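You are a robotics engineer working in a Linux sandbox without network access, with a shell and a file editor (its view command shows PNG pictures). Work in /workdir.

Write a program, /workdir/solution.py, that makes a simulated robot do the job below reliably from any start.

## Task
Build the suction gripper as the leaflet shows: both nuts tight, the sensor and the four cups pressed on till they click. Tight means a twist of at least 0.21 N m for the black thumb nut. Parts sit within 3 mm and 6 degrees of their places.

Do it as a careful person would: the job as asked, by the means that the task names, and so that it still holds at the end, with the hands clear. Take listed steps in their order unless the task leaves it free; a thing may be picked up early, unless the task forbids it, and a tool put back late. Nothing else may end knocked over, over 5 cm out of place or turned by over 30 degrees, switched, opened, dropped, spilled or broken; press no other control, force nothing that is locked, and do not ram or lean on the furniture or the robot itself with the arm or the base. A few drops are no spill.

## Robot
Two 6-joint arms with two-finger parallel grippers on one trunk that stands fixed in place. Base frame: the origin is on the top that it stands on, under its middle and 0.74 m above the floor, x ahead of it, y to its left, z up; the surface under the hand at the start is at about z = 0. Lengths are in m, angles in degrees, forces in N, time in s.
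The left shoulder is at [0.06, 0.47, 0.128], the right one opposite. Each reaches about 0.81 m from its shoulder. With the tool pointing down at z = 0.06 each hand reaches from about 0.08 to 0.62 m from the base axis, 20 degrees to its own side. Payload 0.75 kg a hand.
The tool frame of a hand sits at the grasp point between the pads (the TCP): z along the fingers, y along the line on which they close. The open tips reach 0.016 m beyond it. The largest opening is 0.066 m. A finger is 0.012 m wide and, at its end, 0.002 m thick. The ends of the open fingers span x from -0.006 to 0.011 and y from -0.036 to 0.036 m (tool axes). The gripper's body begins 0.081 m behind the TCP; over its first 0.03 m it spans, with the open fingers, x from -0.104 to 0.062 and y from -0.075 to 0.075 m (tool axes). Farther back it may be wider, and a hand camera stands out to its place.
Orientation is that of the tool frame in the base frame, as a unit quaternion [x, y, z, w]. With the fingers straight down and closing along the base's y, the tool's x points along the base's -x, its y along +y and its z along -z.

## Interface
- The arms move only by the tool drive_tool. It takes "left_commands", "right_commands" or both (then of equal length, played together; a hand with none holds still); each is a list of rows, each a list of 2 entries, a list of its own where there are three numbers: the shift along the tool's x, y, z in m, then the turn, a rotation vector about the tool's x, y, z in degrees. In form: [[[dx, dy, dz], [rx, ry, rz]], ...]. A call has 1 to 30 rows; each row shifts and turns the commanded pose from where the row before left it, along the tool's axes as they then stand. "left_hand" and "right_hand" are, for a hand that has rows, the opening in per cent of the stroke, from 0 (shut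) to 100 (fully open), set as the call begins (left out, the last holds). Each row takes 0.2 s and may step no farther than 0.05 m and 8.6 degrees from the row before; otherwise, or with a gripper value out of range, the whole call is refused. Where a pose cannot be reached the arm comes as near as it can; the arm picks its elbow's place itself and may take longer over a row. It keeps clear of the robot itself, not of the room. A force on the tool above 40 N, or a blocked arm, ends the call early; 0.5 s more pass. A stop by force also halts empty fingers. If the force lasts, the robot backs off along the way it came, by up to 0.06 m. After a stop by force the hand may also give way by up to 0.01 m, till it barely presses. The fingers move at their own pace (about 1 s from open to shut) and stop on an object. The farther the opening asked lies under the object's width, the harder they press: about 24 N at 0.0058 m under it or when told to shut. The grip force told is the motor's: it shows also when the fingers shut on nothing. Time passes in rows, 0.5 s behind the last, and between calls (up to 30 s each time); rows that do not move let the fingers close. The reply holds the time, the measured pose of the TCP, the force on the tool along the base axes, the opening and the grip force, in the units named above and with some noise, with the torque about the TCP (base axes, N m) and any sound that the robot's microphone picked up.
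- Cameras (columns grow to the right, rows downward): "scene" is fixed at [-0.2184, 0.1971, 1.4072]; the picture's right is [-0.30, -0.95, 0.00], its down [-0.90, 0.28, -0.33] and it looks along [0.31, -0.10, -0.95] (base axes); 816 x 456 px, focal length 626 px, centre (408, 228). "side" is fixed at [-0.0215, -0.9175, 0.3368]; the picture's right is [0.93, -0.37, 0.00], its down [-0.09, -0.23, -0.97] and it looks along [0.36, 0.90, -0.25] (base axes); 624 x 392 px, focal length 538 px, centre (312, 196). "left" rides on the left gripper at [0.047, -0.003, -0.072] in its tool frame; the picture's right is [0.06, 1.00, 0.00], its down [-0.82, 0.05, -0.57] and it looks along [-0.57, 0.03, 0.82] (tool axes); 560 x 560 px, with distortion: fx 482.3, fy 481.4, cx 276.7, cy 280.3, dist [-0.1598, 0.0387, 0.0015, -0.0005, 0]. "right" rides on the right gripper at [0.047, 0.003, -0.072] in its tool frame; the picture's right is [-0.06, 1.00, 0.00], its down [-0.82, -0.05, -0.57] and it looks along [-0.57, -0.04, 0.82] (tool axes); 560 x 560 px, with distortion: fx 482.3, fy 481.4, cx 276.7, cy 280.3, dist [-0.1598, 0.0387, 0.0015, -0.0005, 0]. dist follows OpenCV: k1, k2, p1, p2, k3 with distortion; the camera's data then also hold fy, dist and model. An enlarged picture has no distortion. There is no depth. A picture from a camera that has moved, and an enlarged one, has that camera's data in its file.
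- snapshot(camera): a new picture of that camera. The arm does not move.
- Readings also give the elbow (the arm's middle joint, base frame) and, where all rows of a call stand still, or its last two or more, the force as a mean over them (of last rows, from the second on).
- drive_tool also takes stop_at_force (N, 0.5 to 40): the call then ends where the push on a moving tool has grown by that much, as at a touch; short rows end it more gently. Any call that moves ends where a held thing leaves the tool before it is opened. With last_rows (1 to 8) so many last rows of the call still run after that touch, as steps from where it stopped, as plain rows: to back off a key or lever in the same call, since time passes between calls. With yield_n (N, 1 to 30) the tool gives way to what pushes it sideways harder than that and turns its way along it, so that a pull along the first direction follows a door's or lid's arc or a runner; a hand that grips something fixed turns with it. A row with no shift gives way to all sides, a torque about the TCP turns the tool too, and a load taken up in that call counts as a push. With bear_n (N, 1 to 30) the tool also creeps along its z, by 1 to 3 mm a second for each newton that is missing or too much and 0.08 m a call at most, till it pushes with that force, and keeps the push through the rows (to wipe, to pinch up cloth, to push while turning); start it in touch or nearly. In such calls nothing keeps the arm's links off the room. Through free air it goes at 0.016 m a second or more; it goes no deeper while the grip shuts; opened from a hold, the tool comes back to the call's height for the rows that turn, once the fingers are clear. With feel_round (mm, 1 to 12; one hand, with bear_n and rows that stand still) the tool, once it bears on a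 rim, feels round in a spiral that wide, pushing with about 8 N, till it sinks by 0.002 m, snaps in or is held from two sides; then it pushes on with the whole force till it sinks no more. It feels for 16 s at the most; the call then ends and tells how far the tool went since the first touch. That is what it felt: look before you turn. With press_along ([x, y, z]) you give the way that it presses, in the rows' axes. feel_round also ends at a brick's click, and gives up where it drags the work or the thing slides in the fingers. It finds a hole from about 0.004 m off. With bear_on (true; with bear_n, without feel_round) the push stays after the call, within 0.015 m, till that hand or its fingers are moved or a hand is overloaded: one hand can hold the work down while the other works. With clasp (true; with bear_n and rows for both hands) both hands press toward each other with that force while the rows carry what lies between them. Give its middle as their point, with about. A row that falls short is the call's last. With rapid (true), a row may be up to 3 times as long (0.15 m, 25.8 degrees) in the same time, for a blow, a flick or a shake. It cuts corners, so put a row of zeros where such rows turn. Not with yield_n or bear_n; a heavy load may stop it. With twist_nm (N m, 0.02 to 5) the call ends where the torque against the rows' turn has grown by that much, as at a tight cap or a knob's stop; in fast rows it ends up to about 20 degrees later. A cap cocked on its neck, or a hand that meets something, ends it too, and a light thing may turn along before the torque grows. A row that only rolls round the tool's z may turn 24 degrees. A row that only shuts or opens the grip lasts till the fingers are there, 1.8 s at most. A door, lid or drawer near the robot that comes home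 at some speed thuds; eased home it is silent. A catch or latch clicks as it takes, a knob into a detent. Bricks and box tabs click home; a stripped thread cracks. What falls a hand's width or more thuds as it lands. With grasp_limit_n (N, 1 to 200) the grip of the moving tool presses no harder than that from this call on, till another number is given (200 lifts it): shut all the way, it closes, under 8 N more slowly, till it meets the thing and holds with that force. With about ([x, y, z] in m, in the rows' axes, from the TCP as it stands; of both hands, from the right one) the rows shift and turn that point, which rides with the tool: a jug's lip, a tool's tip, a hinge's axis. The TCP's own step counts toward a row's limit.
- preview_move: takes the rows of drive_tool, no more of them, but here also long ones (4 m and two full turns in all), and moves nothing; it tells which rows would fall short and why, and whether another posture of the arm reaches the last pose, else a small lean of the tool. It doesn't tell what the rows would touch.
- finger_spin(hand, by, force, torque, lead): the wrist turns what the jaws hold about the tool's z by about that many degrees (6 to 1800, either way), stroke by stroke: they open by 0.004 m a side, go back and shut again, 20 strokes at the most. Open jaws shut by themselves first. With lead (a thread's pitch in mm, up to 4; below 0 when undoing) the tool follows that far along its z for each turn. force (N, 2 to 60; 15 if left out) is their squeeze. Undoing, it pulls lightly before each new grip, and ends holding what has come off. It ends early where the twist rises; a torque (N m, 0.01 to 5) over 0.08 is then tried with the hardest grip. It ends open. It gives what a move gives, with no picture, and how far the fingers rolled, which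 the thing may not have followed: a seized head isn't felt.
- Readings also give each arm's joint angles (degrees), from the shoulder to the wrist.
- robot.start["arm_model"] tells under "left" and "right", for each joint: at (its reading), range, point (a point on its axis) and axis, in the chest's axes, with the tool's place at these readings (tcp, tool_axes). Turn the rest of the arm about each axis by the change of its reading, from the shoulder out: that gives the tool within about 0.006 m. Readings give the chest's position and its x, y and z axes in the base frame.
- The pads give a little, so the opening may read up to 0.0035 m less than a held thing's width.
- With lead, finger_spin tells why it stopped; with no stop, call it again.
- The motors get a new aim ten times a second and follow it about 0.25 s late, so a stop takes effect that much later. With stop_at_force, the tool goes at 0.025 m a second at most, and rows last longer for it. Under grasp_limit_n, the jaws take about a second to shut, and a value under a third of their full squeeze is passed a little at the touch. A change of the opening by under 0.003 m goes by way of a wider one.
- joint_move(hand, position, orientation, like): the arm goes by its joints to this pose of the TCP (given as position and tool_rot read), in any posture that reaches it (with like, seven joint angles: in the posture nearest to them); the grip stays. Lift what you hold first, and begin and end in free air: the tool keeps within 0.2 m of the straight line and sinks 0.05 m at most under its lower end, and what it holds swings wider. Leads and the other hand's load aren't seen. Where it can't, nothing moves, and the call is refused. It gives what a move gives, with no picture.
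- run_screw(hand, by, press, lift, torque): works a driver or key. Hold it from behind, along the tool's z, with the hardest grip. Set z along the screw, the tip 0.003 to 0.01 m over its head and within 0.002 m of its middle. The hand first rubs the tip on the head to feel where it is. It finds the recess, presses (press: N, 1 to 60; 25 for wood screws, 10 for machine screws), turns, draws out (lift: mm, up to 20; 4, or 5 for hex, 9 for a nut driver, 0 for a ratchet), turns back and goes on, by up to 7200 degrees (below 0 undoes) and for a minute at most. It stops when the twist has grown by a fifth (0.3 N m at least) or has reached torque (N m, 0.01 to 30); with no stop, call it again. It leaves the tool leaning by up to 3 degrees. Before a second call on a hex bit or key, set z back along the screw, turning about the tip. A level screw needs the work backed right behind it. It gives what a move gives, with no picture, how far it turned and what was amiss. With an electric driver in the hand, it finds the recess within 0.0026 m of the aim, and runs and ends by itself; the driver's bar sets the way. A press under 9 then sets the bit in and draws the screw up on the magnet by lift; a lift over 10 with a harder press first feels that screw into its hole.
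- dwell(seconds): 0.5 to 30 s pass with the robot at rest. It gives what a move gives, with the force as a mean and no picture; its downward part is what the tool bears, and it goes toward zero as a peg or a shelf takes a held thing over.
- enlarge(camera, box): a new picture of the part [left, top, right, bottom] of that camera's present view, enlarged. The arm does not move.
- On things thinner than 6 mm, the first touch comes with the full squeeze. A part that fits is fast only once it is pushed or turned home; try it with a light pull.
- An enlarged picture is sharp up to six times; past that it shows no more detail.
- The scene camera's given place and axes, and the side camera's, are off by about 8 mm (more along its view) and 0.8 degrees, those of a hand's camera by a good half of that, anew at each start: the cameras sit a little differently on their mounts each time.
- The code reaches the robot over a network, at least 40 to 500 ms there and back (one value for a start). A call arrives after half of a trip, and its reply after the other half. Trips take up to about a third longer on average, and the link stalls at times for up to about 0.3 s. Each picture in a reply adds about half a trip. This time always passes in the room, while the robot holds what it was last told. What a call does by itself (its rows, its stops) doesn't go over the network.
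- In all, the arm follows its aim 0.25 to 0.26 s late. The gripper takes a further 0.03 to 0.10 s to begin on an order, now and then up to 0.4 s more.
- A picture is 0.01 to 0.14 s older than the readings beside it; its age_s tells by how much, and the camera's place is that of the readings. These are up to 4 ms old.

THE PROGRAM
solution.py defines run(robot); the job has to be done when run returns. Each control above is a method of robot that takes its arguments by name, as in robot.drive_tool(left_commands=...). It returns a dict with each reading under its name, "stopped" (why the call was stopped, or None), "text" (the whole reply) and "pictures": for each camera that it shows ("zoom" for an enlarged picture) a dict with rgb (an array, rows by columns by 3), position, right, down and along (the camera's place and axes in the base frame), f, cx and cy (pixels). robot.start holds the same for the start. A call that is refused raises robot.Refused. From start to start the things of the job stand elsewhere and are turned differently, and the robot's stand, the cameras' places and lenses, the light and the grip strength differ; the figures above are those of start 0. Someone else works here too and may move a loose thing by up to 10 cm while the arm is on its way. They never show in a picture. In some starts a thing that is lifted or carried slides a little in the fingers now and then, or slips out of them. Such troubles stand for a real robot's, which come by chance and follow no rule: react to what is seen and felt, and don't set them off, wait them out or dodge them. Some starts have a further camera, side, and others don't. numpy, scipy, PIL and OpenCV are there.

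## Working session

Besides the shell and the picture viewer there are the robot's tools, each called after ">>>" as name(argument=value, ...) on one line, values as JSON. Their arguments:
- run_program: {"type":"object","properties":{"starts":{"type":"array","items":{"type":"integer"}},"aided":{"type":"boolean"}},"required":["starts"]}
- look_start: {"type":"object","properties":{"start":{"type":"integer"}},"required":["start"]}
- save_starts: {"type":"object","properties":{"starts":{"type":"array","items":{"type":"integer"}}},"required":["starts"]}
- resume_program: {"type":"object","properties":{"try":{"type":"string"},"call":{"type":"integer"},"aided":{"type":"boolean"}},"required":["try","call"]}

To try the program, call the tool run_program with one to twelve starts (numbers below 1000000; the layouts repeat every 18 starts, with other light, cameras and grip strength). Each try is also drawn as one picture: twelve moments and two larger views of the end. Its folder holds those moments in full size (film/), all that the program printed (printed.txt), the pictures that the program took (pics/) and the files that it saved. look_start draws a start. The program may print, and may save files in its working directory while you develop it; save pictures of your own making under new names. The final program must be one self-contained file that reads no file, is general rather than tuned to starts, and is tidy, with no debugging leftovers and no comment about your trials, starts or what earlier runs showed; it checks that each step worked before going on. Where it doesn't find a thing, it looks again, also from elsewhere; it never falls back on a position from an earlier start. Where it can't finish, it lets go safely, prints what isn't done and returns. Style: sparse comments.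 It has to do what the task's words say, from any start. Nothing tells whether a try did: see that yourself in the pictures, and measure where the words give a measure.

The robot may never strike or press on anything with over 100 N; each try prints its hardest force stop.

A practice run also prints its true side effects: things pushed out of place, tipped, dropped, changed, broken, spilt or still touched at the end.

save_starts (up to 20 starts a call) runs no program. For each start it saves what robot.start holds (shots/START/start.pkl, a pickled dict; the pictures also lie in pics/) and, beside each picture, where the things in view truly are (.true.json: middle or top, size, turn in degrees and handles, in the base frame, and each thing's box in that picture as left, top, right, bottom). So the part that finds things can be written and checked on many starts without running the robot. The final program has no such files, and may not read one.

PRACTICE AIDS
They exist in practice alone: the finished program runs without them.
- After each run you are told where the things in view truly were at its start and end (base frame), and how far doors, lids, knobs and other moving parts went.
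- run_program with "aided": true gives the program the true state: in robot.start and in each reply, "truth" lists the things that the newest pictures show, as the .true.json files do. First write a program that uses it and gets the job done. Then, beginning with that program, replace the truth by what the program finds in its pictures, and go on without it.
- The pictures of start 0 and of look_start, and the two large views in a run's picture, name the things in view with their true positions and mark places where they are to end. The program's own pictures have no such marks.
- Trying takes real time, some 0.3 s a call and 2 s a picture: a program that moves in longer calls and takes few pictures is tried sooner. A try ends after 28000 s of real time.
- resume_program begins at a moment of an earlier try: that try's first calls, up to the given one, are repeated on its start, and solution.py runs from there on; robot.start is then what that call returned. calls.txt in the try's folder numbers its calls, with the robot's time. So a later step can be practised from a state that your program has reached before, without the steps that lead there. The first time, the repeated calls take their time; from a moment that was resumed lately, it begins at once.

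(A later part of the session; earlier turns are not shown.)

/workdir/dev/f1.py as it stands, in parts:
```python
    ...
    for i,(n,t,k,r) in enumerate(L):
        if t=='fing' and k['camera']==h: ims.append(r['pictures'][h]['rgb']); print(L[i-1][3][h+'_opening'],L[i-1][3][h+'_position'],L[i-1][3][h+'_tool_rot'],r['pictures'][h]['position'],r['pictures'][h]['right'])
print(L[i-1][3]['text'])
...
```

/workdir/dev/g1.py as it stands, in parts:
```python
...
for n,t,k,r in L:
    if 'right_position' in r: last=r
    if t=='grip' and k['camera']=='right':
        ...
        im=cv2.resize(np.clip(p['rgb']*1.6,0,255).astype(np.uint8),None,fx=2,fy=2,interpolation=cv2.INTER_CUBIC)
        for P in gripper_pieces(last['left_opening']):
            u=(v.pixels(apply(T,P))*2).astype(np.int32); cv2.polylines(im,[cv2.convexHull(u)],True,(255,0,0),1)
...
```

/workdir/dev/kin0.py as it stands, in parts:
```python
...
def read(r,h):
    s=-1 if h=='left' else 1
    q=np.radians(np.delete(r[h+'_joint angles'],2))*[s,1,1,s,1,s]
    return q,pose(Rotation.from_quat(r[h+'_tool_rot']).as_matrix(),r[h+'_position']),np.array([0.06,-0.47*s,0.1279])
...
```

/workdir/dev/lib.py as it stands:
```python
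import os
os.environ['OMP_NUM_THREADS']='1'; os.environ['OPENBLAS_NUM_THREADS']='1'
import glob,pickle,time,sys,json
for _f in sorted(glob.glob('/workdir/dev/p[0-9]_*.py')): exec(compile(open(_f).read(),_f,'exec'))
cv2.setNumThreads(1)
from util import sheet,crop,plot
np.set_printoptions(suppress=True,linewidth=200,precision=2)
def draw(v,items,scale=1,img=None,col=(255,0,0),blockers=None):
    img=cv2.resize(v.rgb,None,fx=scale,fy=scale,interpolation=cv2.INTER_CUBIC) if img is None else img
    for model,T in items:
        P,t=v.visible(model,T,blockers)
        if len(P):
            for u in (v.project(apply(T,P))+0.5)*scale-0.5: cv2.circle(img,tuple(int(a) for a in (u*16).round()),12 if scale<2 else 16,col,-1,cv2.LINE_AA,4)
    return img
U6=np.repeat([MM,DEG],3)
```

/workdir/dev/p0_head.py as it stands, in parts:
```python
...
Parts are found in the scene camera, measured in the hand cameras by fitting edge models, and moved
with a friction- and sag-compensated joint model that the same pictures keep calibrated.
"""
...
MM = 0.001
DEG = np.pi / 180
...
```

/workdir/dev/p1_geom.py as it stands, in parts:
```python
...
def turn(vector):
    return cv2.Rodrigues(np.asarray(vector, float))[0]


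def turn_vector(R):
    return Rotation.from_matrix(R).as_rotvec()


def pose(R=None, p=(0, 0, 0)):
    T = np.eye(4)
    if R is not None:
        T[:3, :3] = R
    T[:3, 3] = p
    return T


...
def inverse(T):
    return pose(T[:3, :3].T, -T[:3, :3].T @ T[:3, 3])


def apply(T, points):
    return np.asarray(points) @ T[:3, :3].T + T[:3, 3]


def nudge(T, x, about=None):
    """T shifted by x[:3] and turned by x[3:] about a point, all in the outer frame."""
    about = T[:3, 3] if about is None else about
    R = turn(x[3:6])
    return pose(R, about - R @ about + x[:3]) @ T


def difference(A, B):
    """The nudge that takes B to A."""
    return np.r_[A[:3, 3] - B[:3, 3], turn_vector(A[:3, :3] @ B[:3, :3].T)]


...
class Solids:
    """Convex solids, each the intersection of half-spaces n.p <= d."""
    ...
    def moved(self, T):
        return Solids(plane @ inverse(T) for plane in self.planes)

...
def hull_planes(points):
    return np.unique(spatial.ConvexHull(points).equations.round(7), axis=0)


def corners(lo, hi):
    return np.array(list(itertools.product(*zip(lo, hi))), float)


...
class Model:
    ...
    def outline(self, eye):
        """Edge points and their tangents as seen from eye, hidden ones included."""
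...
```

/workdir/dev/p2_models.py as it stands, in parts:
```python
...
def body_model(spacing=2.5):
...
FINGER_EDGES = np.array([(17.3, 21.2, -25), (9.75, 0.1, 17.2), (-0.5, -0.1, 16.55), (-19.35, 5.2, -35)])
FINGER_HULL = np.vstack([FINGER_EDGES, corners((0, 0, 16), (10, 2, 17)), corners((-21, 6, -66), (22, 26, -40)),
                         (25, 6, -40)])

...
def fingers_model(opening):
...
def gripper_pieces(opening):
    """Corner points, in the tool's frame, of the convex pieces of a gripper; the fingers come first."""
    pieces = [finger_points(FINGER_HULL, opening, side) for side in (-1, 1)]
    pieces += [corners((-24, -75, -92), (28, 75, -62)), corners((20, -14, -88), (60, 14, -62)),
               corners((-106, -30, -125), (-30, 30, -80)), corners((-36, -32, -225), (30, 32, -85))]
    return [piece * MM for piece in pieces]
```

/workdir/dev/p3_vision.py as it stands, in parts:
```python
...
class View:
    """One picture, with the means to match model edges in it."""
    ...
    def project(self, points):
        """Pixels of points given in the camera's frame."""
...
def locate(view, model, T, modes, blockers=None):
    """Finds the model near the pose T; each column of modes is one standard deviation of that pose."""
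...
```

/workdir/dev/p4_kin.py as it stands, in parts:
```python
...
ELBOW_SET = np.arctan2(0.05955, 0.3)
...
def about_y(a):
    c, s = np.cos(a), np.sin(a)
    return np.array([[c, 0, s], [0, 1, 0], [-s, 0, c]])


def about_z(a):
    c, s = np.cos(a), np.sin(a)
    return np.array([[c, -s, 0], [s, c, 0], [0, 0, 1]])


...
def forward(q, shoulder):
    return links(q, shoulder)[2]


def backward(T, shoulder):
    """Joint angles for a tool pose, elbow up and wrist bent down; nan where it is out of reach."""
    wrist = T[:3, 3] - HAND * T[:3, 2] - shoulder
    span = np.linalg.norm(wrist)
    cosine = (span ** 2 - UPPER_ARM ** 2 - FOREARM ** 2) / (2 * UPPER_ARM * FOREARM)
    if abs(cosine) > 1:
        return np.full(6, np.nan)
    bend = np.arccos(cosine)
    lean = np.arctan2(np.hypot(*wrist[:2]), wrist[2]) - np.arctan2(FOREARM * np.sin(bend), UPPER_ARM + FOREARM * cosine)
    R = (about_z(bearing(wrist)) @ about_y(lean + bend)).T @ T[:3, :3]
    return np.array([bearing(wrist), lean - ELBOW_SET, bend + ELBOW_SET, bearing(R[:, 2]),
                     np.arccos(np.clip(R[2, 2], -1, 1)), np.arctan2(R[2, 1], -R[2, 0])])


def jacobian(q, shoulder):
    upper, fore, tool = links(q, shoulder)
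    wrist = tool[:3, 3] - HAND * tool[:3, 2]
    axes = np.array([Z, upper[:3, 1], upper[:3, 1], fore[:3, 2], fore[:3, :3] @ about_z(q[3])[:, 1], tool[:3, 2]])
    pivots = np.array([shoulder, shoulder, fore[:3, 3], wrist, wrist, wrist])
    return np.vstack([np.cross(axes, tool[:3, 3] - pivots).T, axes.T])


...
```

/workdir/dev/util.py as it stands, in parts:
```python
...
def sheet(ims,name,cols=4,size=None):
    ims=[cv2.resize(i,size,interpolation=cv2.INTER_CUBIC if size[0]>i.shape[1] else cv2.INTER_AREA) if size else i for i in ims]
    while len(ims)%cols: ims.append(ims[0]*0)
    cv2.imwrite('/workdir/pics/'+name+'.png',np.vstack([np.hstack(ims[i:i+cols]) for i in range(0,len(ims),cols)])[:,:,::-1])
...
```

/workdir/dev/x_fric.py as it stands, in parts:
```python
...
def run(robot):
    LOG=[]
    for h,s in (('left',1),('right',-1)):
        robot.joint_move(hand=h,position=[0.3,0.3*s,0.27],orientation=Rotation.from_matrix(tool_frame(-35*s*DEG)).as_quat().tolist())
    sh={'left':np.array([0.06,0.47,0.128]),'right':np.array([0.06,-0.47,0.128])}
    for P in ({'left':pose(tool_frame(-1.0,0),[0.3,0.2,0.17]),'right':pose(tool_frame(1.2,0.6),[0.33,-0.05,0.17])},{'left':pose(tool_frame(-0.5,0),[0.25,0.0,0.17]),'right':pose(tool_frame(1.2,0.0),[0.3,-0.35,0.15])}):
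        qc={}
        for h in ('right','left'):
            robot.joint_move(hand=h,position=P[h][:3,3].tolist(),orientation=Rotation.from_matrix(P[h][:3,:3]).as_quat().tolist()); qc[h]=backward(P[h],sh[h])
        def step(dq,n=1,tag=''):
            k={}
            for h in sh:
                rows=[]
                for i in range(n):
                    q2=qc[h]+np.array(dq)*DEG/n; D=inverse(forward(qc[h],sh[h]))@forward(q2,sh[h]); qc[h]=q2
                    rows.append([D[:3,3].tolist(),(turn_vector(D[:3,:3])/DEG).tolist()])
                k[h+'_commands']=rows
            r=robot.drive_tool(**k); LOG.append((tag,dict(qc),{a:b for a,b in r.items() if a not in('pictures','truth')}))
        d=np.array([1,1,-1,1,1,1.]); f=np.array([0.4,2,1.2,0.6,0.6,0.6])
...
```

View /workdir/pics/a.png

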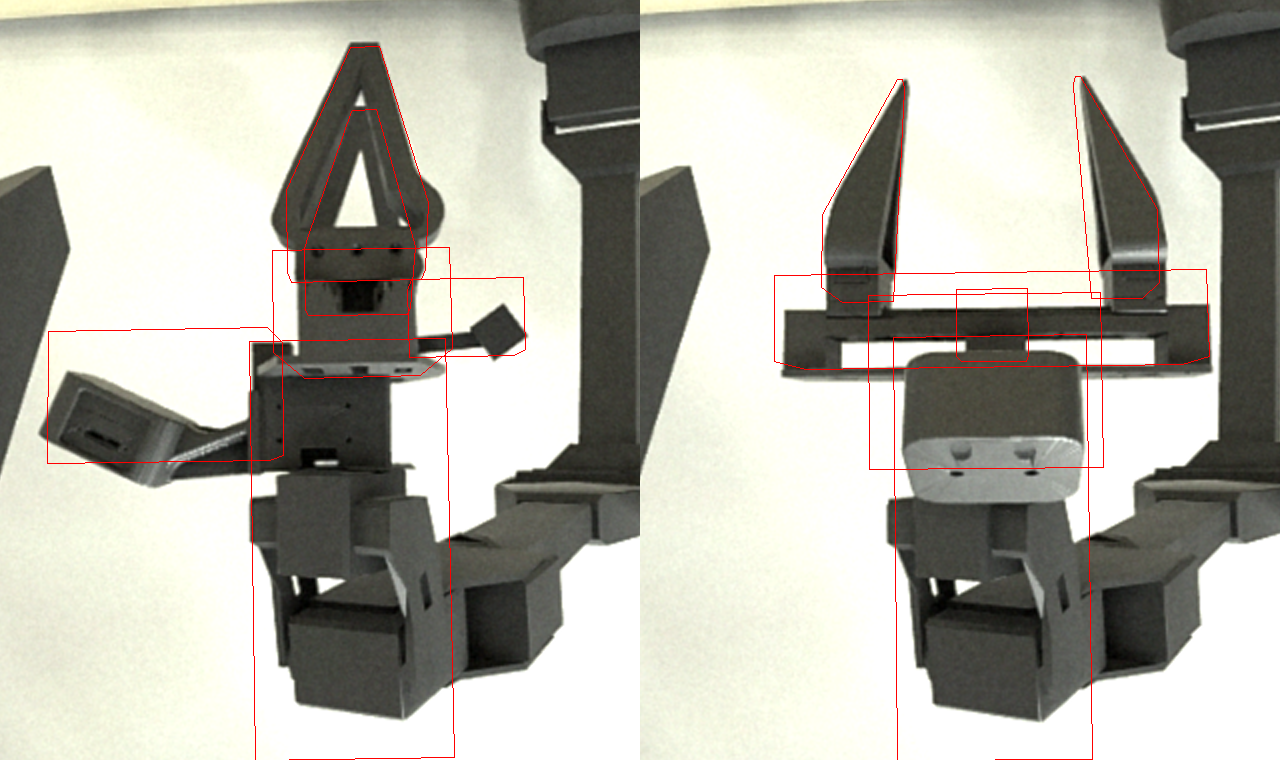

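```bash
cd /workdir/dev; python3 - <<'EOF'
s=open('p2_models.py').read()
s=s.replace('''corners((-21, 6, -66), (22, 26, -40)),
                         (25, 6, -40)])''','''corners((-25, 6, -75), (27, 26, -46))])''')
s=s.replace('''    pieces += [corners((-24, -75, -92), (28, 75, -62)), corners((20, -14, -88), (60, 14, -62)),
               corners((-106, -30, -125), (-30, 30, -80)), corners((-36, -32, -225), (30, 32, -85))]''','''    pieces += [corners((-22, -75, -96), (24, 75, -74)), corners((20, -12, -90), (60, 12, -72)),
               corners((-107, -25, -136), (-30, 25, -92)), corners((-36, -32, -220), (28, 32, -85))]''')
open('p2_models.py','w').write(s)
EOF
cat > p5_arm.py <<'EOF'


# ---------------------------------------------------------------- the arms

class Trouble(Exception):
    """A step did not go as planned."""


MOUNTS = {"left": pose(turn(np.array([-28.1, -26.45, 83.65]) * DEG), (0.0473, -0.0031, -0.0709)),
          "right": pose(turn(np.array([-26.9, -28.5, 90.2]) * DEG), (0.0473, 0.0033, -0.0714))}
POSE_UNITS = np.repeat([MM, DEG], 3)
WIDEST = 0.066
# Joint offsets, sag under the arm's weight, and the set of the base and of the gripper.
ERROR_SIZES = np.r_[np.array([1.3, 0.7, 0.6, 2.2, 1.8, 3.5, 0.8, 0.8, 2.5]) * DEG,
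                    np.repeat([1.0, 0.3, 1.2, 0.35], 3) * np.tile(POSE_UNITS, 2)]


def weight_levers(q):
    """How hard gravity pulls on each joint, as a lever in metres."""
    fore = about_y(q[1] + q[2])
    rolled = fore @ about_z(q[3])
    tool = rolled @ about_y(q[4])[:, 2]
    moment = 0.1 * np.cross(tool, -Z)
    elbow = 0.22 * fore[0, 2] + 0.55 * moment[1]
    return np.array([0, 0.28 * np.sin(q[1] + ELBOW_SET) + elbow, elbow, moment @ fore[:, 2], moment @ rolled[:, 1], 0])


def friction_band(q):
    """The middle and half width of the band in which an aim can lead the joints without moving them."""
    levers = weight_levers(q)
    middle = -np.array([0, 0.3, 0, 0, 0, 0]) - np.array([0, 2.6, 1.6, 11, 3, 0]) * levers
    half = np.array([0.11, 0.5, 0.45, 0.2, 0.2, 0.15]) + np.array([0, 1.0, 0, 0, 0, 0]) * np.abs(levers)
    return middle * DEG, half * DEG


def cholesky(covariance):
    values, vectors = np.linalg.eigh(covariance / np.outer(POSE_UNITS, POSE_UNITS))
    return POSE_UNITS[:, None] * vectors * np.sqrt(np.maximum(values, 1e-6))


def derivative(function, x, sizes):
    """How a pose changes with each of its parameters."""
    base = function(x)
    return np.stack([difference(function(x + 0.01 * step), base) / (0.01 * step.sum()) for step in np.diag(sizes)], 1)


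class Arm:
    def __init__(self, robot, name):
        self.robot, self.name = robot, name
        self.side = 1 if name == "left" else -1
        self.shoulder = np.array([0.06, 0.47 * self.side, 0.128])
        self.signs = np.array([-self.side, 1, 1, -self.side, 1, -self.side])
        self.errors = np.zeros(len(ERROR_SIZES))
        self.mount = MOUNTS[name]
        self.mount_doubt = np.diag(np.square([5.5, 5.5, 5.5, 0.5, 0.5, 0.5] * POSE_UNITS))
        self.learnt = np.zeros((2, 6))
        self.aim = None
        self.held = None
        self.read(robot.start)

    def read(self, reply):
        q = np.delete(reply[self.name + "_joint angles"], 2) * DEG * self.signs
        told = pose(Rotation.from_quat(reply[self.name + "_tool_rot"]).as_matrix(), reply[self.name + "_position"])
        weights = np.array([3, 3, 3, 0.4, 0.4, 0.4]) * DEG / POSE_UNITS / 10
        J = jacobian(q, self.shoulder) * weights[:, None]
        miss = difference(told, forward(q, self.shoulder)) * weights
        self.q = q + np.linalg.solve(J.T @ J + np.eye(6) * 0.02, J.T @ miss)
        self.opening = reply[self.name + "_opening"]
        self.force = np.array(reply[self.name + "_force"])
        return reply

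    def tool(self, q=None, errors=None):
        """Where the tool truly is at these readings."""
        q = self.q if q is None else q
        e = self.errors if errors is None else errors
        bent = q + e[:6] + np.array([0, e[6], e[7], e[8], e[8], 0]) * weight_levers(q) * (0, 2, 2, 1, 1, 0)
        return nudge(forward(bent, self.shoulder), e[9:15], self.shoulder) @ pose(turn(e[18:]), e[15:18])

    def camera(self, errors=None):
        return self.tool(errors=errors) @ self.mount

    def joints(self, T):
        """The readings at which the tool is truly at T."""
        q = backward(T, self.shoulder)
        for _ in range(3):
            if not np.isnan(q[0]):
                q = backward(T @ inverse(self.tool(q)) @ forward(q, self.shoulder), self.shoulder)
        return q

    def call(self, control, **arguments):
        reply = self.read(getattr(self.robot, control)(**arguments))
        if reply["stopped"]:
            self.aim = self.q
        return reply

    def take_aim(self, q):
        """Sends the arm to known aims, which the rows that follow build on."""
        T = forward(q + friction_band(q)[0], self.shoulder)
        self.aim = backward(T, self.shoulder)
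        self.call("joint_move", hand=self.name, position=T[:3, 3].tolist(),
                  orientation=Rotation.from_matrix(T[:3, :3]).as_quat().tolist())

    def send(self, aims, opening=None, **options):
        rows = []
        for aim in aims:
            gap = np.abs(difference(forward(aim, self.shoulder), forward(self.aim, self.shoulder)))
            count = int(max(np.linalg.norm(gap[:3]) / 0.045, np.linalg.norm(gap[3:]) / (7.8 * DEG))) + 1
            for via in np.linspace(self.aim, aim, count + 1)[1:]:
                step = inverse(forward(self.aim, self.shoulder)) @ forward(via, self.shoulder)
                rows.append([step[:3, 3].tolist(), (turn_vector(step[:3, :3]) / DEG).tolist()])
                self.aim = via
        if opening is not None:
            options[self.name + "_hand"] = float(np.clip(100 * opening / WIDEST, 0, 100))
        for first in range(0, len(rows), 30):
            reply = self.call("drive_tool", **{self.name + "_commands": rows[first:first + 30]}, **options)
            if reply["stopped"]:
                break
        return reply

    def lead(self, q, way):
        """The aim that drags each joint to q, moving the way given (-1 to 1)."""
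        middle, half = friction_band(q)
        down, up = middle - half + self.learnt[0], middle + half + self.learnt[1]
        return q + (up + down) / 2 + way * (up - down) / 2

    def follow(self, path, learn=0.0, **options):
        """Drives through joint readings, one row each, allowing for sag and friction."""
        steps = np.diff([self.q] + list(path), axis=0)
        share = np.linalg.norm(steps, axis=1, keepdims=True) + 1e-12
        ways = np.clip(steps * (share.sum() / share) / (0.1 * DEG), -1, 1)
        reply = self.send([self.lead(q, way) for q, way in zip(path, ways)], **options)
        if learn and not reply["stopped"]:
            miss = np.clip(path[-1] - self.q, -0.6 * DEG, 0.6 * DEG)
            self.learnt += learn * miss * np.array([ways[-1] < -0.5, ways[-1] > 0.5])
        return reply

    def line(self, T, pace, learn=0.0, **options):
        """Moves the tool straight to T, by so many metres a row."""
        start = self.tool()
        gap = difference(T, start)
        count = int(max(np.linalg.norm(gap[:3]), 0.15 * np.linalg.norm(gap[3:])) / pace) + 1
        shares = np.linspace(0, 1, count + 1)[1:]
        if pace > 4 * MM and count > 1:
            shares = np.r_[shares[:-1], 1 - np.array([0.4, 0.12, 0]) / count]
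        path = [self.joints(nudge(start, gap * share)) for share in shares]
        if np.isnan(path).any():
            raise Trouble("out of reach")
        return self.follow(path, learn, **options)

    def rest(self, rows=1, **options):
        return self.send([self.aim] * rows, **options)

    def relax(self, rows=1, **options):
        """Takes the aim back to the middle of the friction band, so that the arm neither creeps nor presses."""
        return self.send([self.lead(self.q, 0)] * rows, **options)

    def settle(self, T, across, along=1.5 * MM, point=np.zeros(3), tries=8):
        """Corrects till a point of the tool is where T puts it, within a level and an upright tolerance."""
        for attempt in range(tries + 1):
            now = self.tool()
            miss = apply(T, point) - apply(now, point)
            skew = np.linalg.norm(difference(T, now)[3:])
            if np.hypot(*miss[:2]) < across and abs(miss[2]) < along and skew < 1.0 * DEG or attempt == tries:
                break
            change = self.joints(T) - self.q
            if skew < 1.0 * DEG:
                J = jacobian(self.q, self.shoulder)
                J[:3] += np.cross(J[3:].T, now[:3, :3] @ point).T
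                scale = np.array([across, across, along, *[1.2 * DEG] * 3])
                wish = np.r_[miss, difference(T, now)[3:]] / scale
                change = sparse_step(J / scale[:, None], wish)
            if np.isnan(change).any():
                raise Trouble("out of reach")
            self.follow([self.q + change], learn=0.4)
        return miss

    def view(self):
        view = View(self.robot.snapshot(camera=self.name)["pictures"][self.name])
        view.camera = self.camera()
        return view

    def fingers(self, grown=0.0):
        """The fingers as solids in the camera's frame."""
        planes = [hull_planes(piece) - (0, 0, 0, grown) for piece in gripper_pieces(self.opening)[:2]]
        return Solids(planes).moved(inverse(self.mount))

    def mask_fingers(self, view):
        mask = np.zeros(view.free.shape, np.uint8)
        for piece in gripper_pieces(self.opening)[:2]:
            points = np.vstack([np.linspace(a, b, 24) for a, b in itertools.combinations(piece, 2)])
            points = apply(inverse(self.mount), points)
            points = points[np.hypot(*points[:, :2].T) < 1.09 * points[:, 2]]
            cv2.fillConvexPoly(mask, cv2.convexHull(view.project(points).round().astype(np.int32)), 1)
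        view.free &= cv2.dilate(mask, np.ones((7, 7), np.uint8)) == 0
        view.spectra.clear()

    def see_fingers(self, view):
        """Refines the camera's place on the gripper by the fingers' outline."""
        T = inverse(self.mount)
        lever = np.eye(6)
        lever[:3, 3:] = np.cross(np.eye(3), T[:3, 3]).T
        modes = lever @ cholesky(self.mount_doubt)
        match = locate(view, fingers_model(self.opening), T, modes)
        if match.support > 0.45:
            self.mount = inverse(match.T)
            modes = np.linalg.solve(lever, modes)
            self.mount_doubt = modes @ np.linalg.inv(match.information + np.eye(6)) @ modes.T
        return match


def sparse_step(J, wish):
    """The joint change that does most of what is wished with few joints, since each that moves adds jitter."""
    best = None
    for count in (1, 2, 3, 4):
        for chosen in map(list, itertools.combinations(range(6), count)):
            change = np.zeros(6)
            change[chosen] = np.linalg.lstsq(J[:, chosen], wish, rcond=None)[0]
            cost = np.sum(np.square(J @ change - wish)) + np.sum(np.square(J[:, chosen] * 0.07 * DEG))
            if best is None or cost < best[0]:
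                best = cost, change
    return best[1]


class Calibration:
    """A Kalman filter over the errors of both arms and the place of the body, fed by pictures of the body."""
    UNMODELLED = np.diag(np.square([0.3, 0.3, 0.5, 0.25, 0.25, 0.15] * POSE_UNITS))

    def __init__(self, arms, place):
        self.arms = arms
        self.model = body_model()
        self.x = np.r_[np.zeros(2 * len(ERROR_SIZES)), place]
        self.sizes = np.r_[ERROR_SIZES, ERROR_SIZES, 10 * MM, 10 * MM, 2.5 * DEG]
        self.P = np.diag(self.sizes ** 2)

    def body(self, x=None):
        x = self.x if x is None else x
        return pose(about_z(x[-1]), (x[-3], x[-2], 0))

    def share(self, arm):
        first = self.arms.index(arm) * len(ERROR_SIZES)
        return slice(first, first + len(ERROR_SIZES))

    def loosen(self, distance, angle):
        self.P[-3:, -3:] += np.diag(np.square([distance, distance, angle]))

    def doubt(self, arm, T):
        """The covariance that the arm's errors give to a thing at T as seen in its camera."""
        share = self.share(arm)
        H = derivative(lambda e: inverse(arm.camera(e)) @ T, self.x[share], ERROR_SIZES)
        return H @ self.P[share, share] @ H.T + self.UNMODELLED

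    def observe(self, arm, view, blockers=None, least=0.3):
        def seen(x):
            return inverse(arm.camera(x[self.share(arm)])) @ self.body(x)

        H = derivative(seen, self.x, self.sizes)
        modes = cholesky(H @ self.P @ H.T + self.UNMODELLED)
        match = locate(view, self.model, seen(self.x), modes, blockers)
        match.good = match.support > least and match.count > 60 and match.x @ match.x < 40
        if match.good:
            x = self.x
            for _ in range(3):
                H = derivative(seen, x, self.sizes)
                gain = self.P @ H.T @ np.linalg.inv(H @ self.P @ H.T + self.UNMODELLED)
                x = self.x + gain @ (difference(match.T, seen(x)) + H @ (x - self.x))
            learnt = modes @ (np.eye(6) - np.linalg.inv(match.information + np.eye(6))) @ modes.T
            self.x = x
            self.P = self.P - gain @ learnt @ gain.T + np.diag(np.square(0.01 * self.sizes))
            for each in self.arms:
                each.errors = x[self.share(each)]
            view.camera = arm.camera()
        return match
EOF
cat > t_cal.py <<'EOF'
from lib import *
class R: pass
for s in map(int,sys.argv[1:]):
    L=pickle.load(open(f'../runs/006_start{s}/log.pkl','rb')); rb=R(); rb.start=L[0][3]
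    b=[t for t in L[0][3]['truth'] if t['name']=='gripper body'][0]; truth=np.r_[b['centre'][:2],b['yaw']*DEG]
    arms=[Arm(rb,h) for h in('left','right')]; A={a.name:a for a in arms}; rng=np.random.default_rng(s)
    for i,(n,t,k,r) in enumerate(L):
        if t=='fing':
            a=A[k['camera']]; a.read(L[i-1][3]); m=a.see_fingers(View(r['pictures'][a.name])); print(a.name,round(m.support,2),a.mount[:3,3]/MM,end='; ')
    print()
    views=[(A[k['camera']],L[i-1][3],r['pictures'][k['camera']]) for i,(n,t,k,r) in enumerate(L) if t=='view' and L[i-1][0]=='joint_move']
    C=Calibration(arms,truth+rng.normal(size=3)*[.008,.008,.03]); out=[]; ims=[]
    for a,rd,p in views:
        a.read(rd); v=View(p); a.mask_fingers(v); T0=inverse(a.camera())@C.body(); t0=time.time(); m=C.observe(a,v); d=difference(m.T,T0)/POSE_UNITS
        out.append(f"{a.name[0]} {m.support:.2f} {m.x@m.x:4.1f} {np.linalg.norm(d[:3]):.1f}mm {np.linalg.norm(d[3:]):.1f}d"+('' if m.good else ' BAD'))
        if not m.good: ims.append(draw(v,[(C.model,m.T)]))
    print(s,' | '.join(out)); print('   body err',(C.x[-3:]-truth)/[MM,MM,DEG],[ (a.errors[:6]/DEG).round(1) for a in arms],[ (a.errors[15:18]/MM).round(1) for a in arms])
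    if ims: sheet(ims[:6],f'cal{s}',3,(480,480))
EOF
(python3 t_cal.py 0 6 12 > o1.txt 2>&1 &  python3 t_cal.py 14 15 16 > o2.txt 2>&1; wait); cat o1.txt o2.txt
```

```text
left 0.78 [ 41.28  -2.09 -62.58]; left 0.74 [ 41.23  -2.04 -62.64]; left 0.77 [ 41.22  -2.03 -62.69]; right 0.83 [ 48.46   1.22 -72.74]; right 0.74 [ 48.58   1.28 -72.62]; right 0.85 [ 48.55   1.16 -72.73]; 
0 l 0.46  0.1 1.9mm 0.8d | l 0.45  0.7 0.5mm 0.3d | l 0.42  2.1 1.7mm 0.3d | l 0.49  1.0 0.3mm 0.3d | l 0.38  4.8 1.5mm 0.4d | l 0.49  6.9 1.0mm 0.6d | l 0.31 11.0 2.0mm 1.3d | l 0.28  4.0 0.1mm 0.7d BAD | l 0.42  1.0 0.5mm 0.2d | l 0.26 16.6 0.4mm 1.1d BAD | r 0.47  1.3 3.9mm 3.5d | r 0.48  1.7 1.5mm 0.4d | r 0.48  1.7 1.5mm 0.2d | r 0.43  1.1 0.3mm 0.3d | r 0.38  0.8 1.0mm 0.1d | r 0.39  5.3 0.9mm 0.7d | r 0.41  7.9 0.9mm 0.7d | r 0.27 18.6 0.6mm 1.1d BAD
   body err [-8.55 -1.87  1.77] [array([-1.3,  0.1, -0.2,  0.5,  0.5, -0.7]), array([ 1. ,  0.1,  0.2, -1.6,  0.7, -1.4])] [array([-2. , -0.1, -1.7]), array([ 0.8, -1.1, -0.5])]
left 0.79 [ 50.41  -1.87 -73.09]; left 0.78 [ 50.6   -1.81 -72.93]; left 0.79 [ 50.53  -1.7  -72.88]; right 0.81 [ 51.37   1.48 -68.82]; right 0.77 [ 51.53   1.34 -68.68]; right 0.81 [ 51.46   1.14 -68.77]; 
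6 l 0.44  2.6 27.1mm 2.4d | l 0.43  9.4 1.7mm 1.1d | l 0.41 14.0 1.4mm 1.6d | l 0.48  2.9 1.6mm 0.4d | l 0.48  1.1 0.8mm 0.1d | l 0.46  1.0 0.4mm 0.3d | l 0.39 13.2 1.0mm 1.3d | l 0.45  8.0 1.0mm 1.0d | l 0.48  4.1 0.7mm 0.5d | l 0.45  1.1 0.1mm 0.3d | r 0.41  5.9 16.1mm 5.9d | r 0.34  0.4 0.6mm 0.5d | r 0.39  2.8 1.9mm 0.6d | r 0.27 47.2 2.3mm 3.1d BAD | r 0.31 12.5 0.7mm 1.1d
   body err [ 2.21  3.04 -0.69] [array([ 0.5,  0.1,  0.3,  1.1,  1. , -2.9]), array([ 0.9,  0.1,  0. , -0.7, -2.2,  6.5])] [array([-0.9,  0.6,  0.8]), array([ 0.2, -0.1,  0.2])]
left 0.82 [ 53.92   0.37 -76.18]; left 0.72 [ 54.08   0.46 -76.04]; left 0.83 [ 54.03   0.74 -76.07]; right 0.82 [ 49.82   3.17 -69.06]; right 0.73 [ 50.08   3.1  -68.87]; right 0.84 [ 49.96   3.04 -68.78]; 
12 l 0.47  4.2 7.9mm 3.7d | l 0.47  1.1 0.6mm 0.6d | l 0.50  2.2 1.7mm 0.5d | l 0.44  2.3 0.2mm 0.6d | l 0.42 18.9 1.2mm 0.8d | l 0.34 39.7 1.7mm 1.8d | l 0.25 26.8 1.4mm 1.8d BAD | l 0.18 17.4 3.3mm 1.7d BAD | l 0.36  1.2 0.4mm 0.5d | l 0.35  4.6 0.8mm 0.4d | r 0.45  3.8 21.3mm 3.5d | r 0.31 21.3 0.2mm 1.6d | r 0.34  5.5 2.1mm 1.5d | r 0.19 11.1 0.7mm 1.5d BAD | r 0.36 38.2 4.9mm 1.3d | r 0.15 16.7 0.8mm 1.6d BAD | r 0.24 27.1 0.6mm 1.7d BAD | r 0.14  4.0 0.3mm 1.0d BAD | r 0.30  6.8 1.3mm 0.9d BAD | r 0.27 23.9 1.4mm 1.5d BAD
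   body err [-10.88   7.72   3.66] [array([-3.3,  0.3, -1.5,  4.5,  1.3, -1.3]), array([ 2.7,  0.5, -0.5, -2.9, -0.9,  2.1])] [array([-1.8,  1.8, -1.4]), array([-0.7, -2.5, -0.8])]
left 0.76 [ 52.36  -6.02 -76.95]; left 0.72 [ 52.48  -6.14 -76.81]; left 0.69 [ 52.44  -6.14 -76.91]; right 0.81 [ 45.76   6.4  -64.9 ]; right 0.73 [ 45.89   6.38 -64.82]; right 0.8 [ 45.86   6.3  -64.85]; 
14 l 0.45  1.0 8.9mm 2.6d | l 0.46  3.9 2.4mm 0.5d | l 0.34 15.1 1.6mm 1.2d | l 0.36  3.6 1.4mm 0.7d | l 0.30 45.2 2.0mm 1.5d BAD | l 0.40  1.3 0.9mm 0.3d | l 0.22  8.4 0.8mm 1.4d BAD | l 0.14 18.1 3.3mm 2.8d BAD | l 0.24 25.8 2.0mm 1.8d BAD | l 0.38  8.2 0.9mm 0.8d | r 0.41  8.1 24.1mm 4.5d | r 0.41  1.6 1.4mm 0.5d | r 0.42  1.1 1.3mm 0.3d | r 0.34  8.2 2.6mm 0.4d | r 0.39  3.0 0.3mm 0.6d | r 0.36  3.9 0.8mm 0.5d | r 0.30 26.6 1.2mm 1.9d BAD | r 0.22 18.7 2.1mm 1.6d BAD | r 0.16 21.7 0.5mm 1.6d BAD | r 0.35  6.3 1.3mm 0.5d
   body err [ 0.81  9.03 -0.62] [array([ 0.2,  0.1, -0.7,  1.2,  2.1,  1.3]), array([ 1.8,  0.1, -0.2, -2.6, -3.1, -0.2])] [array([0.6, 2. , 0.1]), array([-0.5,  2.5,  0.5])]
left 0.77 [ 52.85  -4.89 -77.05]; left 0.74 [ 52.98  -5.01 -76.89]; left 0.81 [ 52.86  -4.91 -76.82]; right 0.79 [ 54.66  -0.01 -64.83]; right 0.71 [ 54.91  -0.17 -64.59]; right 0.78 [ 54.97  -0.29 -64.88]; 
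15 l 0.51  1.5 21.7mm 3.6d | l 0.42  4.4 0.8mm 1.1d | l 0.49  7.6 1.5mm 1.1d | l 0.41 16.7 0.4mm 1.4d | l 0.37 28.6 0.2mm 1.8d | l 0.32  8.7 0.3mm 1.1d | l 0.26  6.1 1.5mm 1.3d BAD | l 0.23 22.7 0.6mm 2.2d BAD | l 0.35 17.8 2.8mm 1.8d | l 0.38 23.6 0.3mm 1.4d | r 0.43  2.7 20.7mm 2.5d | r 0.46  0.3 1.0mm 0.2d | r 0.46  4.8 0.6mm 0.7d | r 0.44  4.1 1.3mm 0.5d | r 0.45  8.0 0.9mm 0.9d | r 0.45  2.8 0.5mm 0.4d | r 0.34  3.1 1.6mm 0.6d | r 0.38 10.0 1.1mm 1.0d | r 0.36 12.6 1.4mm 0.6d | r 0.37  1.8 0.2mm 0.3d
   body err [ 1.76 -6.45  0.24] [array([ 0. , -1.2,  0.7, -0.8,  0. , 11.9]), array([-1.6, -1.2,  0.7,  1.3,  1.7, -0.8])] [array([ 3.2,  0. , -2.6]), array([ 0.8, -1.1, -0.2])]
left 0.78 [ 62.51  -5.51 -74.53]; left 0.67 [ 62.64  -5.55 -74.36]; left 0.74 [ 62.57  -5.34 -74.62]; right 0.82 [ 54.69  -0.5  -71.14]; right 0.73 [ 54.89  -0.52 -70.9 ]; right 0.82 [ 54.77  -0.62 -70.86]; 
16 l 0.49 10.0 26.8mm 6.9d | l 0.51  0.9 0.2mm 0.4d | l 0.49  1.4 0.7mm 0.3d | l 0.45  1.6 0.6mm 0.6d | l 0.41  2.9 0.8mm 0.6d | l 0.39  1.0 0.2mm 0.4d | l 0.43  5.0 1.2mm 0.4d | l 0.49  2.2 0.6mm 0.4d | r 0.49  2.7 9.0mm 0.9d | r 0.48  0.8 2.9mm 0.2d | r 0.39 26.9 1.7mm 1.9d | r 0.12  2.1 0.5mm 0.5d BAD | r 0.10  2.3 0.3mm 0.5d BAD | r 0.08  5.0 0.2mm 1.0d BAD | r 0.09  6.7 1.6mm 1.1d BAD | r 0.10  8.1 4.8mm 1.1d BAD | r 0.30 36.0 2.2mm 4.0d BAD | r 0.20 65.3 0.5mm 2.5d BAD
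   body err [  6.81 -18.05   6.56] [array([ 3.2, -0. ,  0.6, -3.2, -0.6,  4.7]), array([-1.2, -0.8,  0.7, -1.8,  1. , -7.6])] [array([0.5, 2. , 1.4]), array([ 0. , -1.5,  0.5])]
```

```bash
cd /workdir/dev; python3 - <<'EOF'
s=open('p5_arm.py').read()
s=s[:s.index('class Calibration:')]+'''class Calibration:
    """Estimates the errors of both arms and the place of the body from pictures of the body."""
    UNMODELLED = np.diag(np.square([0.3, 0.3, 0.5, 0.25, 0.25, 0.15] * POSE_UNITS))

    def __init__(self, arms, place):
        self.arms = arms
        self.model = body_model()
        self.sizes = np.r_[ERROR_SIZES, ERROR_SIZES, 10 * MM, 10 * MM, 2.5 * DEG]
        self.x, self.P = np.r_[np.zeros(2 * len(ERROR_SIZES)), place], np.diag(self.sizes ** 2)
        self.loosen(0, 0)

    def loosen(self, distance, angle):
        """Folds the sightings into the prior and allows that the body has moved since."""
        self.P[-3:, -3:] += np.diag(np.square([distance, distance, angle]))
        self.prior, self.sightings = (self.x, self.P), []

    def body(self, x=None):
        x = self.x if x is None else x
        return pose(about_z(x[-1]), (x[-3], x[-2], 0))

    def share(self, arm):
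        return self.arms.index(arm) * len(ERROR_SIZES) + np.arange(len(ERROR_SIZES))

    def doubt(self, arm, T):
        """The covariance that the arm's errors give to a thing at T as seen in its camera."""
        share = self.share(arm)
        H = derivative(lambda e: inverse(arm.tool(errors=e) @ arm.mount) @ T, self.x[share], ERROR_SIZES)
        return H @ self.P[np.ix_(share, share)] @ H.T + self.UNMODELLED

    def expect(self, arm, q):
        """The body's pose in the arm's camera, and its derivative."""
        def seen(y):
            return inverse(arm.tool(q, y[:-3]) @ arm.mount) @ self.body(y)

        used = np.r_[self.share(arm), -3:0]
        H = np.zeros((6, len(self.x)))
        H[:, used] = derivative(seen, self.x[used], self.sizes[used])
        return seen(self.x[used]), H

    def observe(self, arm, view, blockers=None, least=0.3):
        T, H = self.expect(arm, arm.q)
        modes = cholesky(H @ self.P @ H.T + self.UNMODELLED)
        match = locate(view, self.model, T, modes, blockers)
        match.good = match.support > least and match.count > 60 and match.x @ match.x < 40
        if match.good:
            if len(self.sightings) > 14:
                self.loosen(0, 0)
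            spread = modes @ np.linalg.inv(match.information + 0.02 * np.eye(6))
            self.sightings.append((arm, arm.q, nudge(match.T, spread @ match.x),
                                   np.linalg.inv(spread @ modes.T + self.UNMODELLED)))
            self.solve()
            view.camera = arm.camera()
        return match

    def solve(self):
        for _ in range(3):
            information = np.linalg.inv(self.prior[1])
            pull = information @ (self.prior[0] - self.x)
            for arm, q, seen, weight in self.sightings:
                T, H = self.expect(arm, q)
                information = information + H.T @ weight @ H
                pull = pull + H.T @ weight @ difference(seen, T)
            self.P = np.linalg.inv(information)
            self.x = self.x + self.P @ pull
        for arm in self.arms:
            arm.errors = self.x[self.share(arm)]
'''
s=s.replace('''    def camera(self, errors=None):
        return self.tool(errors=errors) @ self.mount''','''    def camera(self):
        return self.tool() @ self.mount''')
s=s.replace('''        weights = np.array([3, 3, 3, 0.4, 0.4, 0.4]) * DEG / POSE_UNITS / 10
''','''        weights = 0.035 * DEG / (0.12 * POSE_UNITS)
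''').replace("np.eye(6) * 0.02, J.T @ miss","np.eye(6), J.T @ miss")
open('p5_arm.py','w').write(s)
EOF
(python3 t_cal.py 0 6 12 > o1.txt 2>&1 &  python3 t_cal.py 14 15 16 > o2.txt 2>&1; wait); cat o1.txt o2.txt | grep -v '^left'
```

```text
0 l 0.46  0.1 1.9mm 0.8d | l 0.45  2.4 1.0mm 0.2d | l 0.44  1.5 1.3mm 0.2d | l 0.50  0.8 0.5mm 0.1d | l 0.39  2.9 1.1mm 0.2d | l 0.50  2.2 0.7mm 0.3d | l 0.39  1.9 1.1mm 0.1d | l 0.41  3.9 1.1mm 0.5d | l 0.43  2.7 0.3mm 0.4d | l 0.48  0.5 0.2mm 0.1d | r 0.47  1.2 4.5mm 2.0d | r 0.50  3.0 1.1mm 0.2d | r 0.50  0.8 0.9mm 0.1d | r 0.46  3.6 0.9mm 0.4d | r 0.37  4.3 2.4mm 0.4d | r 0.41  5.3 0.7mm 0.8d | r 0.43  1.4 0.7mm 0.1d | r 0.48  3.4 0.6mm 0.2d
   body err [-3.4  -0.69  0.04] [array([-0.4,  0.3, -0.1,  0.4,  0.6, -0.1]), array([ 0.7,  0.4, -0.3, -1.6,  1. , -0.2])] [array([ 0.1, -0.7, -0.4]), array([ 0.4,  0.1, -0.6])]
6 l 0.44  2.7 27.2mm 2.4d | l 0.51 10.1 1.9mm 0.7d | l 0.49  2.5 0.9mm 0.4d | l 0.50  1.2 0.6mm 0.2d | l 0.50  0.8 0.7mm 0.1d | l 0.49  2.1 0.6mm 0.3d | l 0.39  1.8 0.8mm 0.4d | l 0.48  2.1 0.3mm 0.5d | l 0.54  1.8 0.1mm 0.4d | l 0.49  2.3 0.3mm 0.3d | r 0.41  5.4 15.7mm 5.5d | r 0.42  1.1 1.7mm 0.2d | r 0.40  4.0 1.4mm 0.3d | r 0.35  4.4 0.8mm 0.5d | r 0.42  1.8 0.4mm 0.2d
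   body err [0.96 3.88 0.27] [array([ 0.4,  0.2, -0. ,  1.1,  1.4, -3.1]), array([ 0.8,  0.5,  0.1, -0.5, -2.5,  5.4])] [array([-0.2, -0.2, -0.2]), array([ 0.3, -0. , -0.2])]
12 l 0.47  4.2 7.9mm 3.7d | l 0.52  3.5 1.2mm 0.1d | l 0.52  1.0 1.1mm 0.2d | l 0.48  4.1 0.7mm 0.7d | l 0.50  1.8 0.7mm 0.4d | l 0.51  2.4 0.6mm 0.4d | l 0.48  2.9 0.8mm 0.4d | l 0.40  8.5 1.9mm 0.3d | l 0.47  3.4 1.0mm 0.1d | l 0.48  6.7 0.8mm 0.2d | r 0.45  7.8 21.8mm 4.2d | r 0.48 31.5 3.1mm 0.2d | r 0.45  6.7 2.2mm 0.4d | r 0.44 27.0 3.1mm 0.3d | r 0.46  7.7 1.6mm 0.3d | r 0.47  1.6 0.5mm 0.2d | r 0.43  7.4 1.9mm 0.5d | r 0.40  9.4 2.4mm 0.6d | r 0.51  6.4 0.6mm 0.6d | r 0.43  1.7 0.3mm 0.2d
   body err [ 1.07  1.12 -0.13] [array([-1.5,  0.3, -0.4,  3.5, -0.9,  0.5]), array([ 0.4,  0.6, -0.2, -1.7, -0.3,  5.1])] [array([-0.1, -0.7,  0.3]), array([-0.7,  0.2, -0.4])]
14 l 0.45  1.0 8.9mm 2.6d | l 0.47  8.7 1.8mm 0.2d | l 0.45  0.9 0.9mm 0.1d | l 0.44  3.3 0.9mm 0.3d | l 0.46  1.8 0.6mm 0.3d | l 0.48  4.3 1.1mm 0.2d | l 0.45  2.0 1.2mm 0.2d | l 0.34  4.6 0.9mm 0.7d | l 0.42  6.1 0.6mm 0.6d | l 0.46  3.4 0.5mm 0.3d | r 0.41  6.2 15.0mm 5.1d | r 0.42  4.5 1.3mm 0.1d | r 0.43  5.2 0.8mm 0.8d | r 0.42  1.3 0.5mm 0.2d | r 0.44  5.7 1.5mm 0.3d | r 0.43  4.0 0.5mm 0.5d | r 0.38  4.6 1.5mm 0.3d | r 0.38  0.9 0.3mm 0.2d | r 0.36  5.5 0.7mm 0.6d | r 0.42  3.6 0.5mm 0.3d
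   body err [1.77 1.99 0.67] [array([ 0.6,  0.3,  0.2, -0.1,  0.5, -0.2]), array([ 1.9,  0.1, -0.3, -3.3, -2.2, -1.4])] [array([ 0.4, -0.6, -0. ]), array([ 0.4,  0.2, -0.5])]
15 l 0.51  1.5 21.7mm 3.6d | l 0.52  8.4 1.7mm 0.2d | l 0.53  1.2 1.3mm 0.2d | l 0.49  0.9 0.4mm 0.2d | l 0.50  1.7 0.5mm 0.4d | l 0.48  0.4 0.1mm 0.2d | l 0.44  2.9 1.3mm 0.3d | l 0.42  4.1 0.6mm 0.6d | l 0.51  3.3 1.0mm 0.4d | l 0.49  2.9 0.6mm 0.2d | r 0.43  2.7 19.5mm 2.6d | r 0.46  3.1 1.0mm 0.2d | r 0.47  1.0 0.8mm 0.2d | r 0.44  6.4 1.3mm 0.4d | r 0.48  3.9 1.3mm 0.3d | r 0.46  4.4 0.8mm 0.2d | r 0.37  2.7 0.2mm 0.5d | r 0.41  2.5 0.8mm 0.1d | r 0.43 12.4 1.3mm 0.5d | r 0.42  2.2 0.6mm 0.1d
   body err [-4.78 -0.07 -0.06] [array([ 0.2,  0. , -0.1, -1.5,  0.6,  3.9]), array([-0.7, -0.1,  0.2,  1.3,  2. , -0.2])] [array([ 0.6, -0.4, -0.2]), array([ 0.3, -0.6,  0.1])]
16 l 0.49 10.0 26.9mm 6.9d | l 0.50  1.3 0.6mm 0.2d | l 0.50  1.6 1.0mm 0.1d | l 0.45  2.0 0.8mm 0.3d | l 0.46  2.6 0.9mm 0.2d | l 0.39  5.6 0.7mm 0.8d | l 0.46  1.6 0.7mm 0.2d | l 0.49  6.5 0.8mm 0.2d | r 0.48  1.8 10.4mm 0.8d | r 0.50  7.1 1.8mm 0.2d | r 0.49  3.9 0.7mm 0.7d | r 0.49  3.4 1.1mm 0.2d | r 0.48  5.3 1.5mm 0.2d | r 0.50  2.6 0.9mm 0.3d | r 0.48  1.2 0.8mm 0.2d | r 0.41  3.0 1.4mm 0.2d | r 0.54  3.9 0.8mm 0.4d | r 0.46  2.4 0.4mm 0.3d
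   body err [-3.54  0.61  0.47] [array([ 2.2, -0.3, -0. , -3.9,  3.4, -1.2]), array([ 0.7, -0. , -0. ,  0. , -0.5,  0.6])] [array([ 0.2,  0.2, -0.1]), array([ 0.3,  0. , -0.1])]
```

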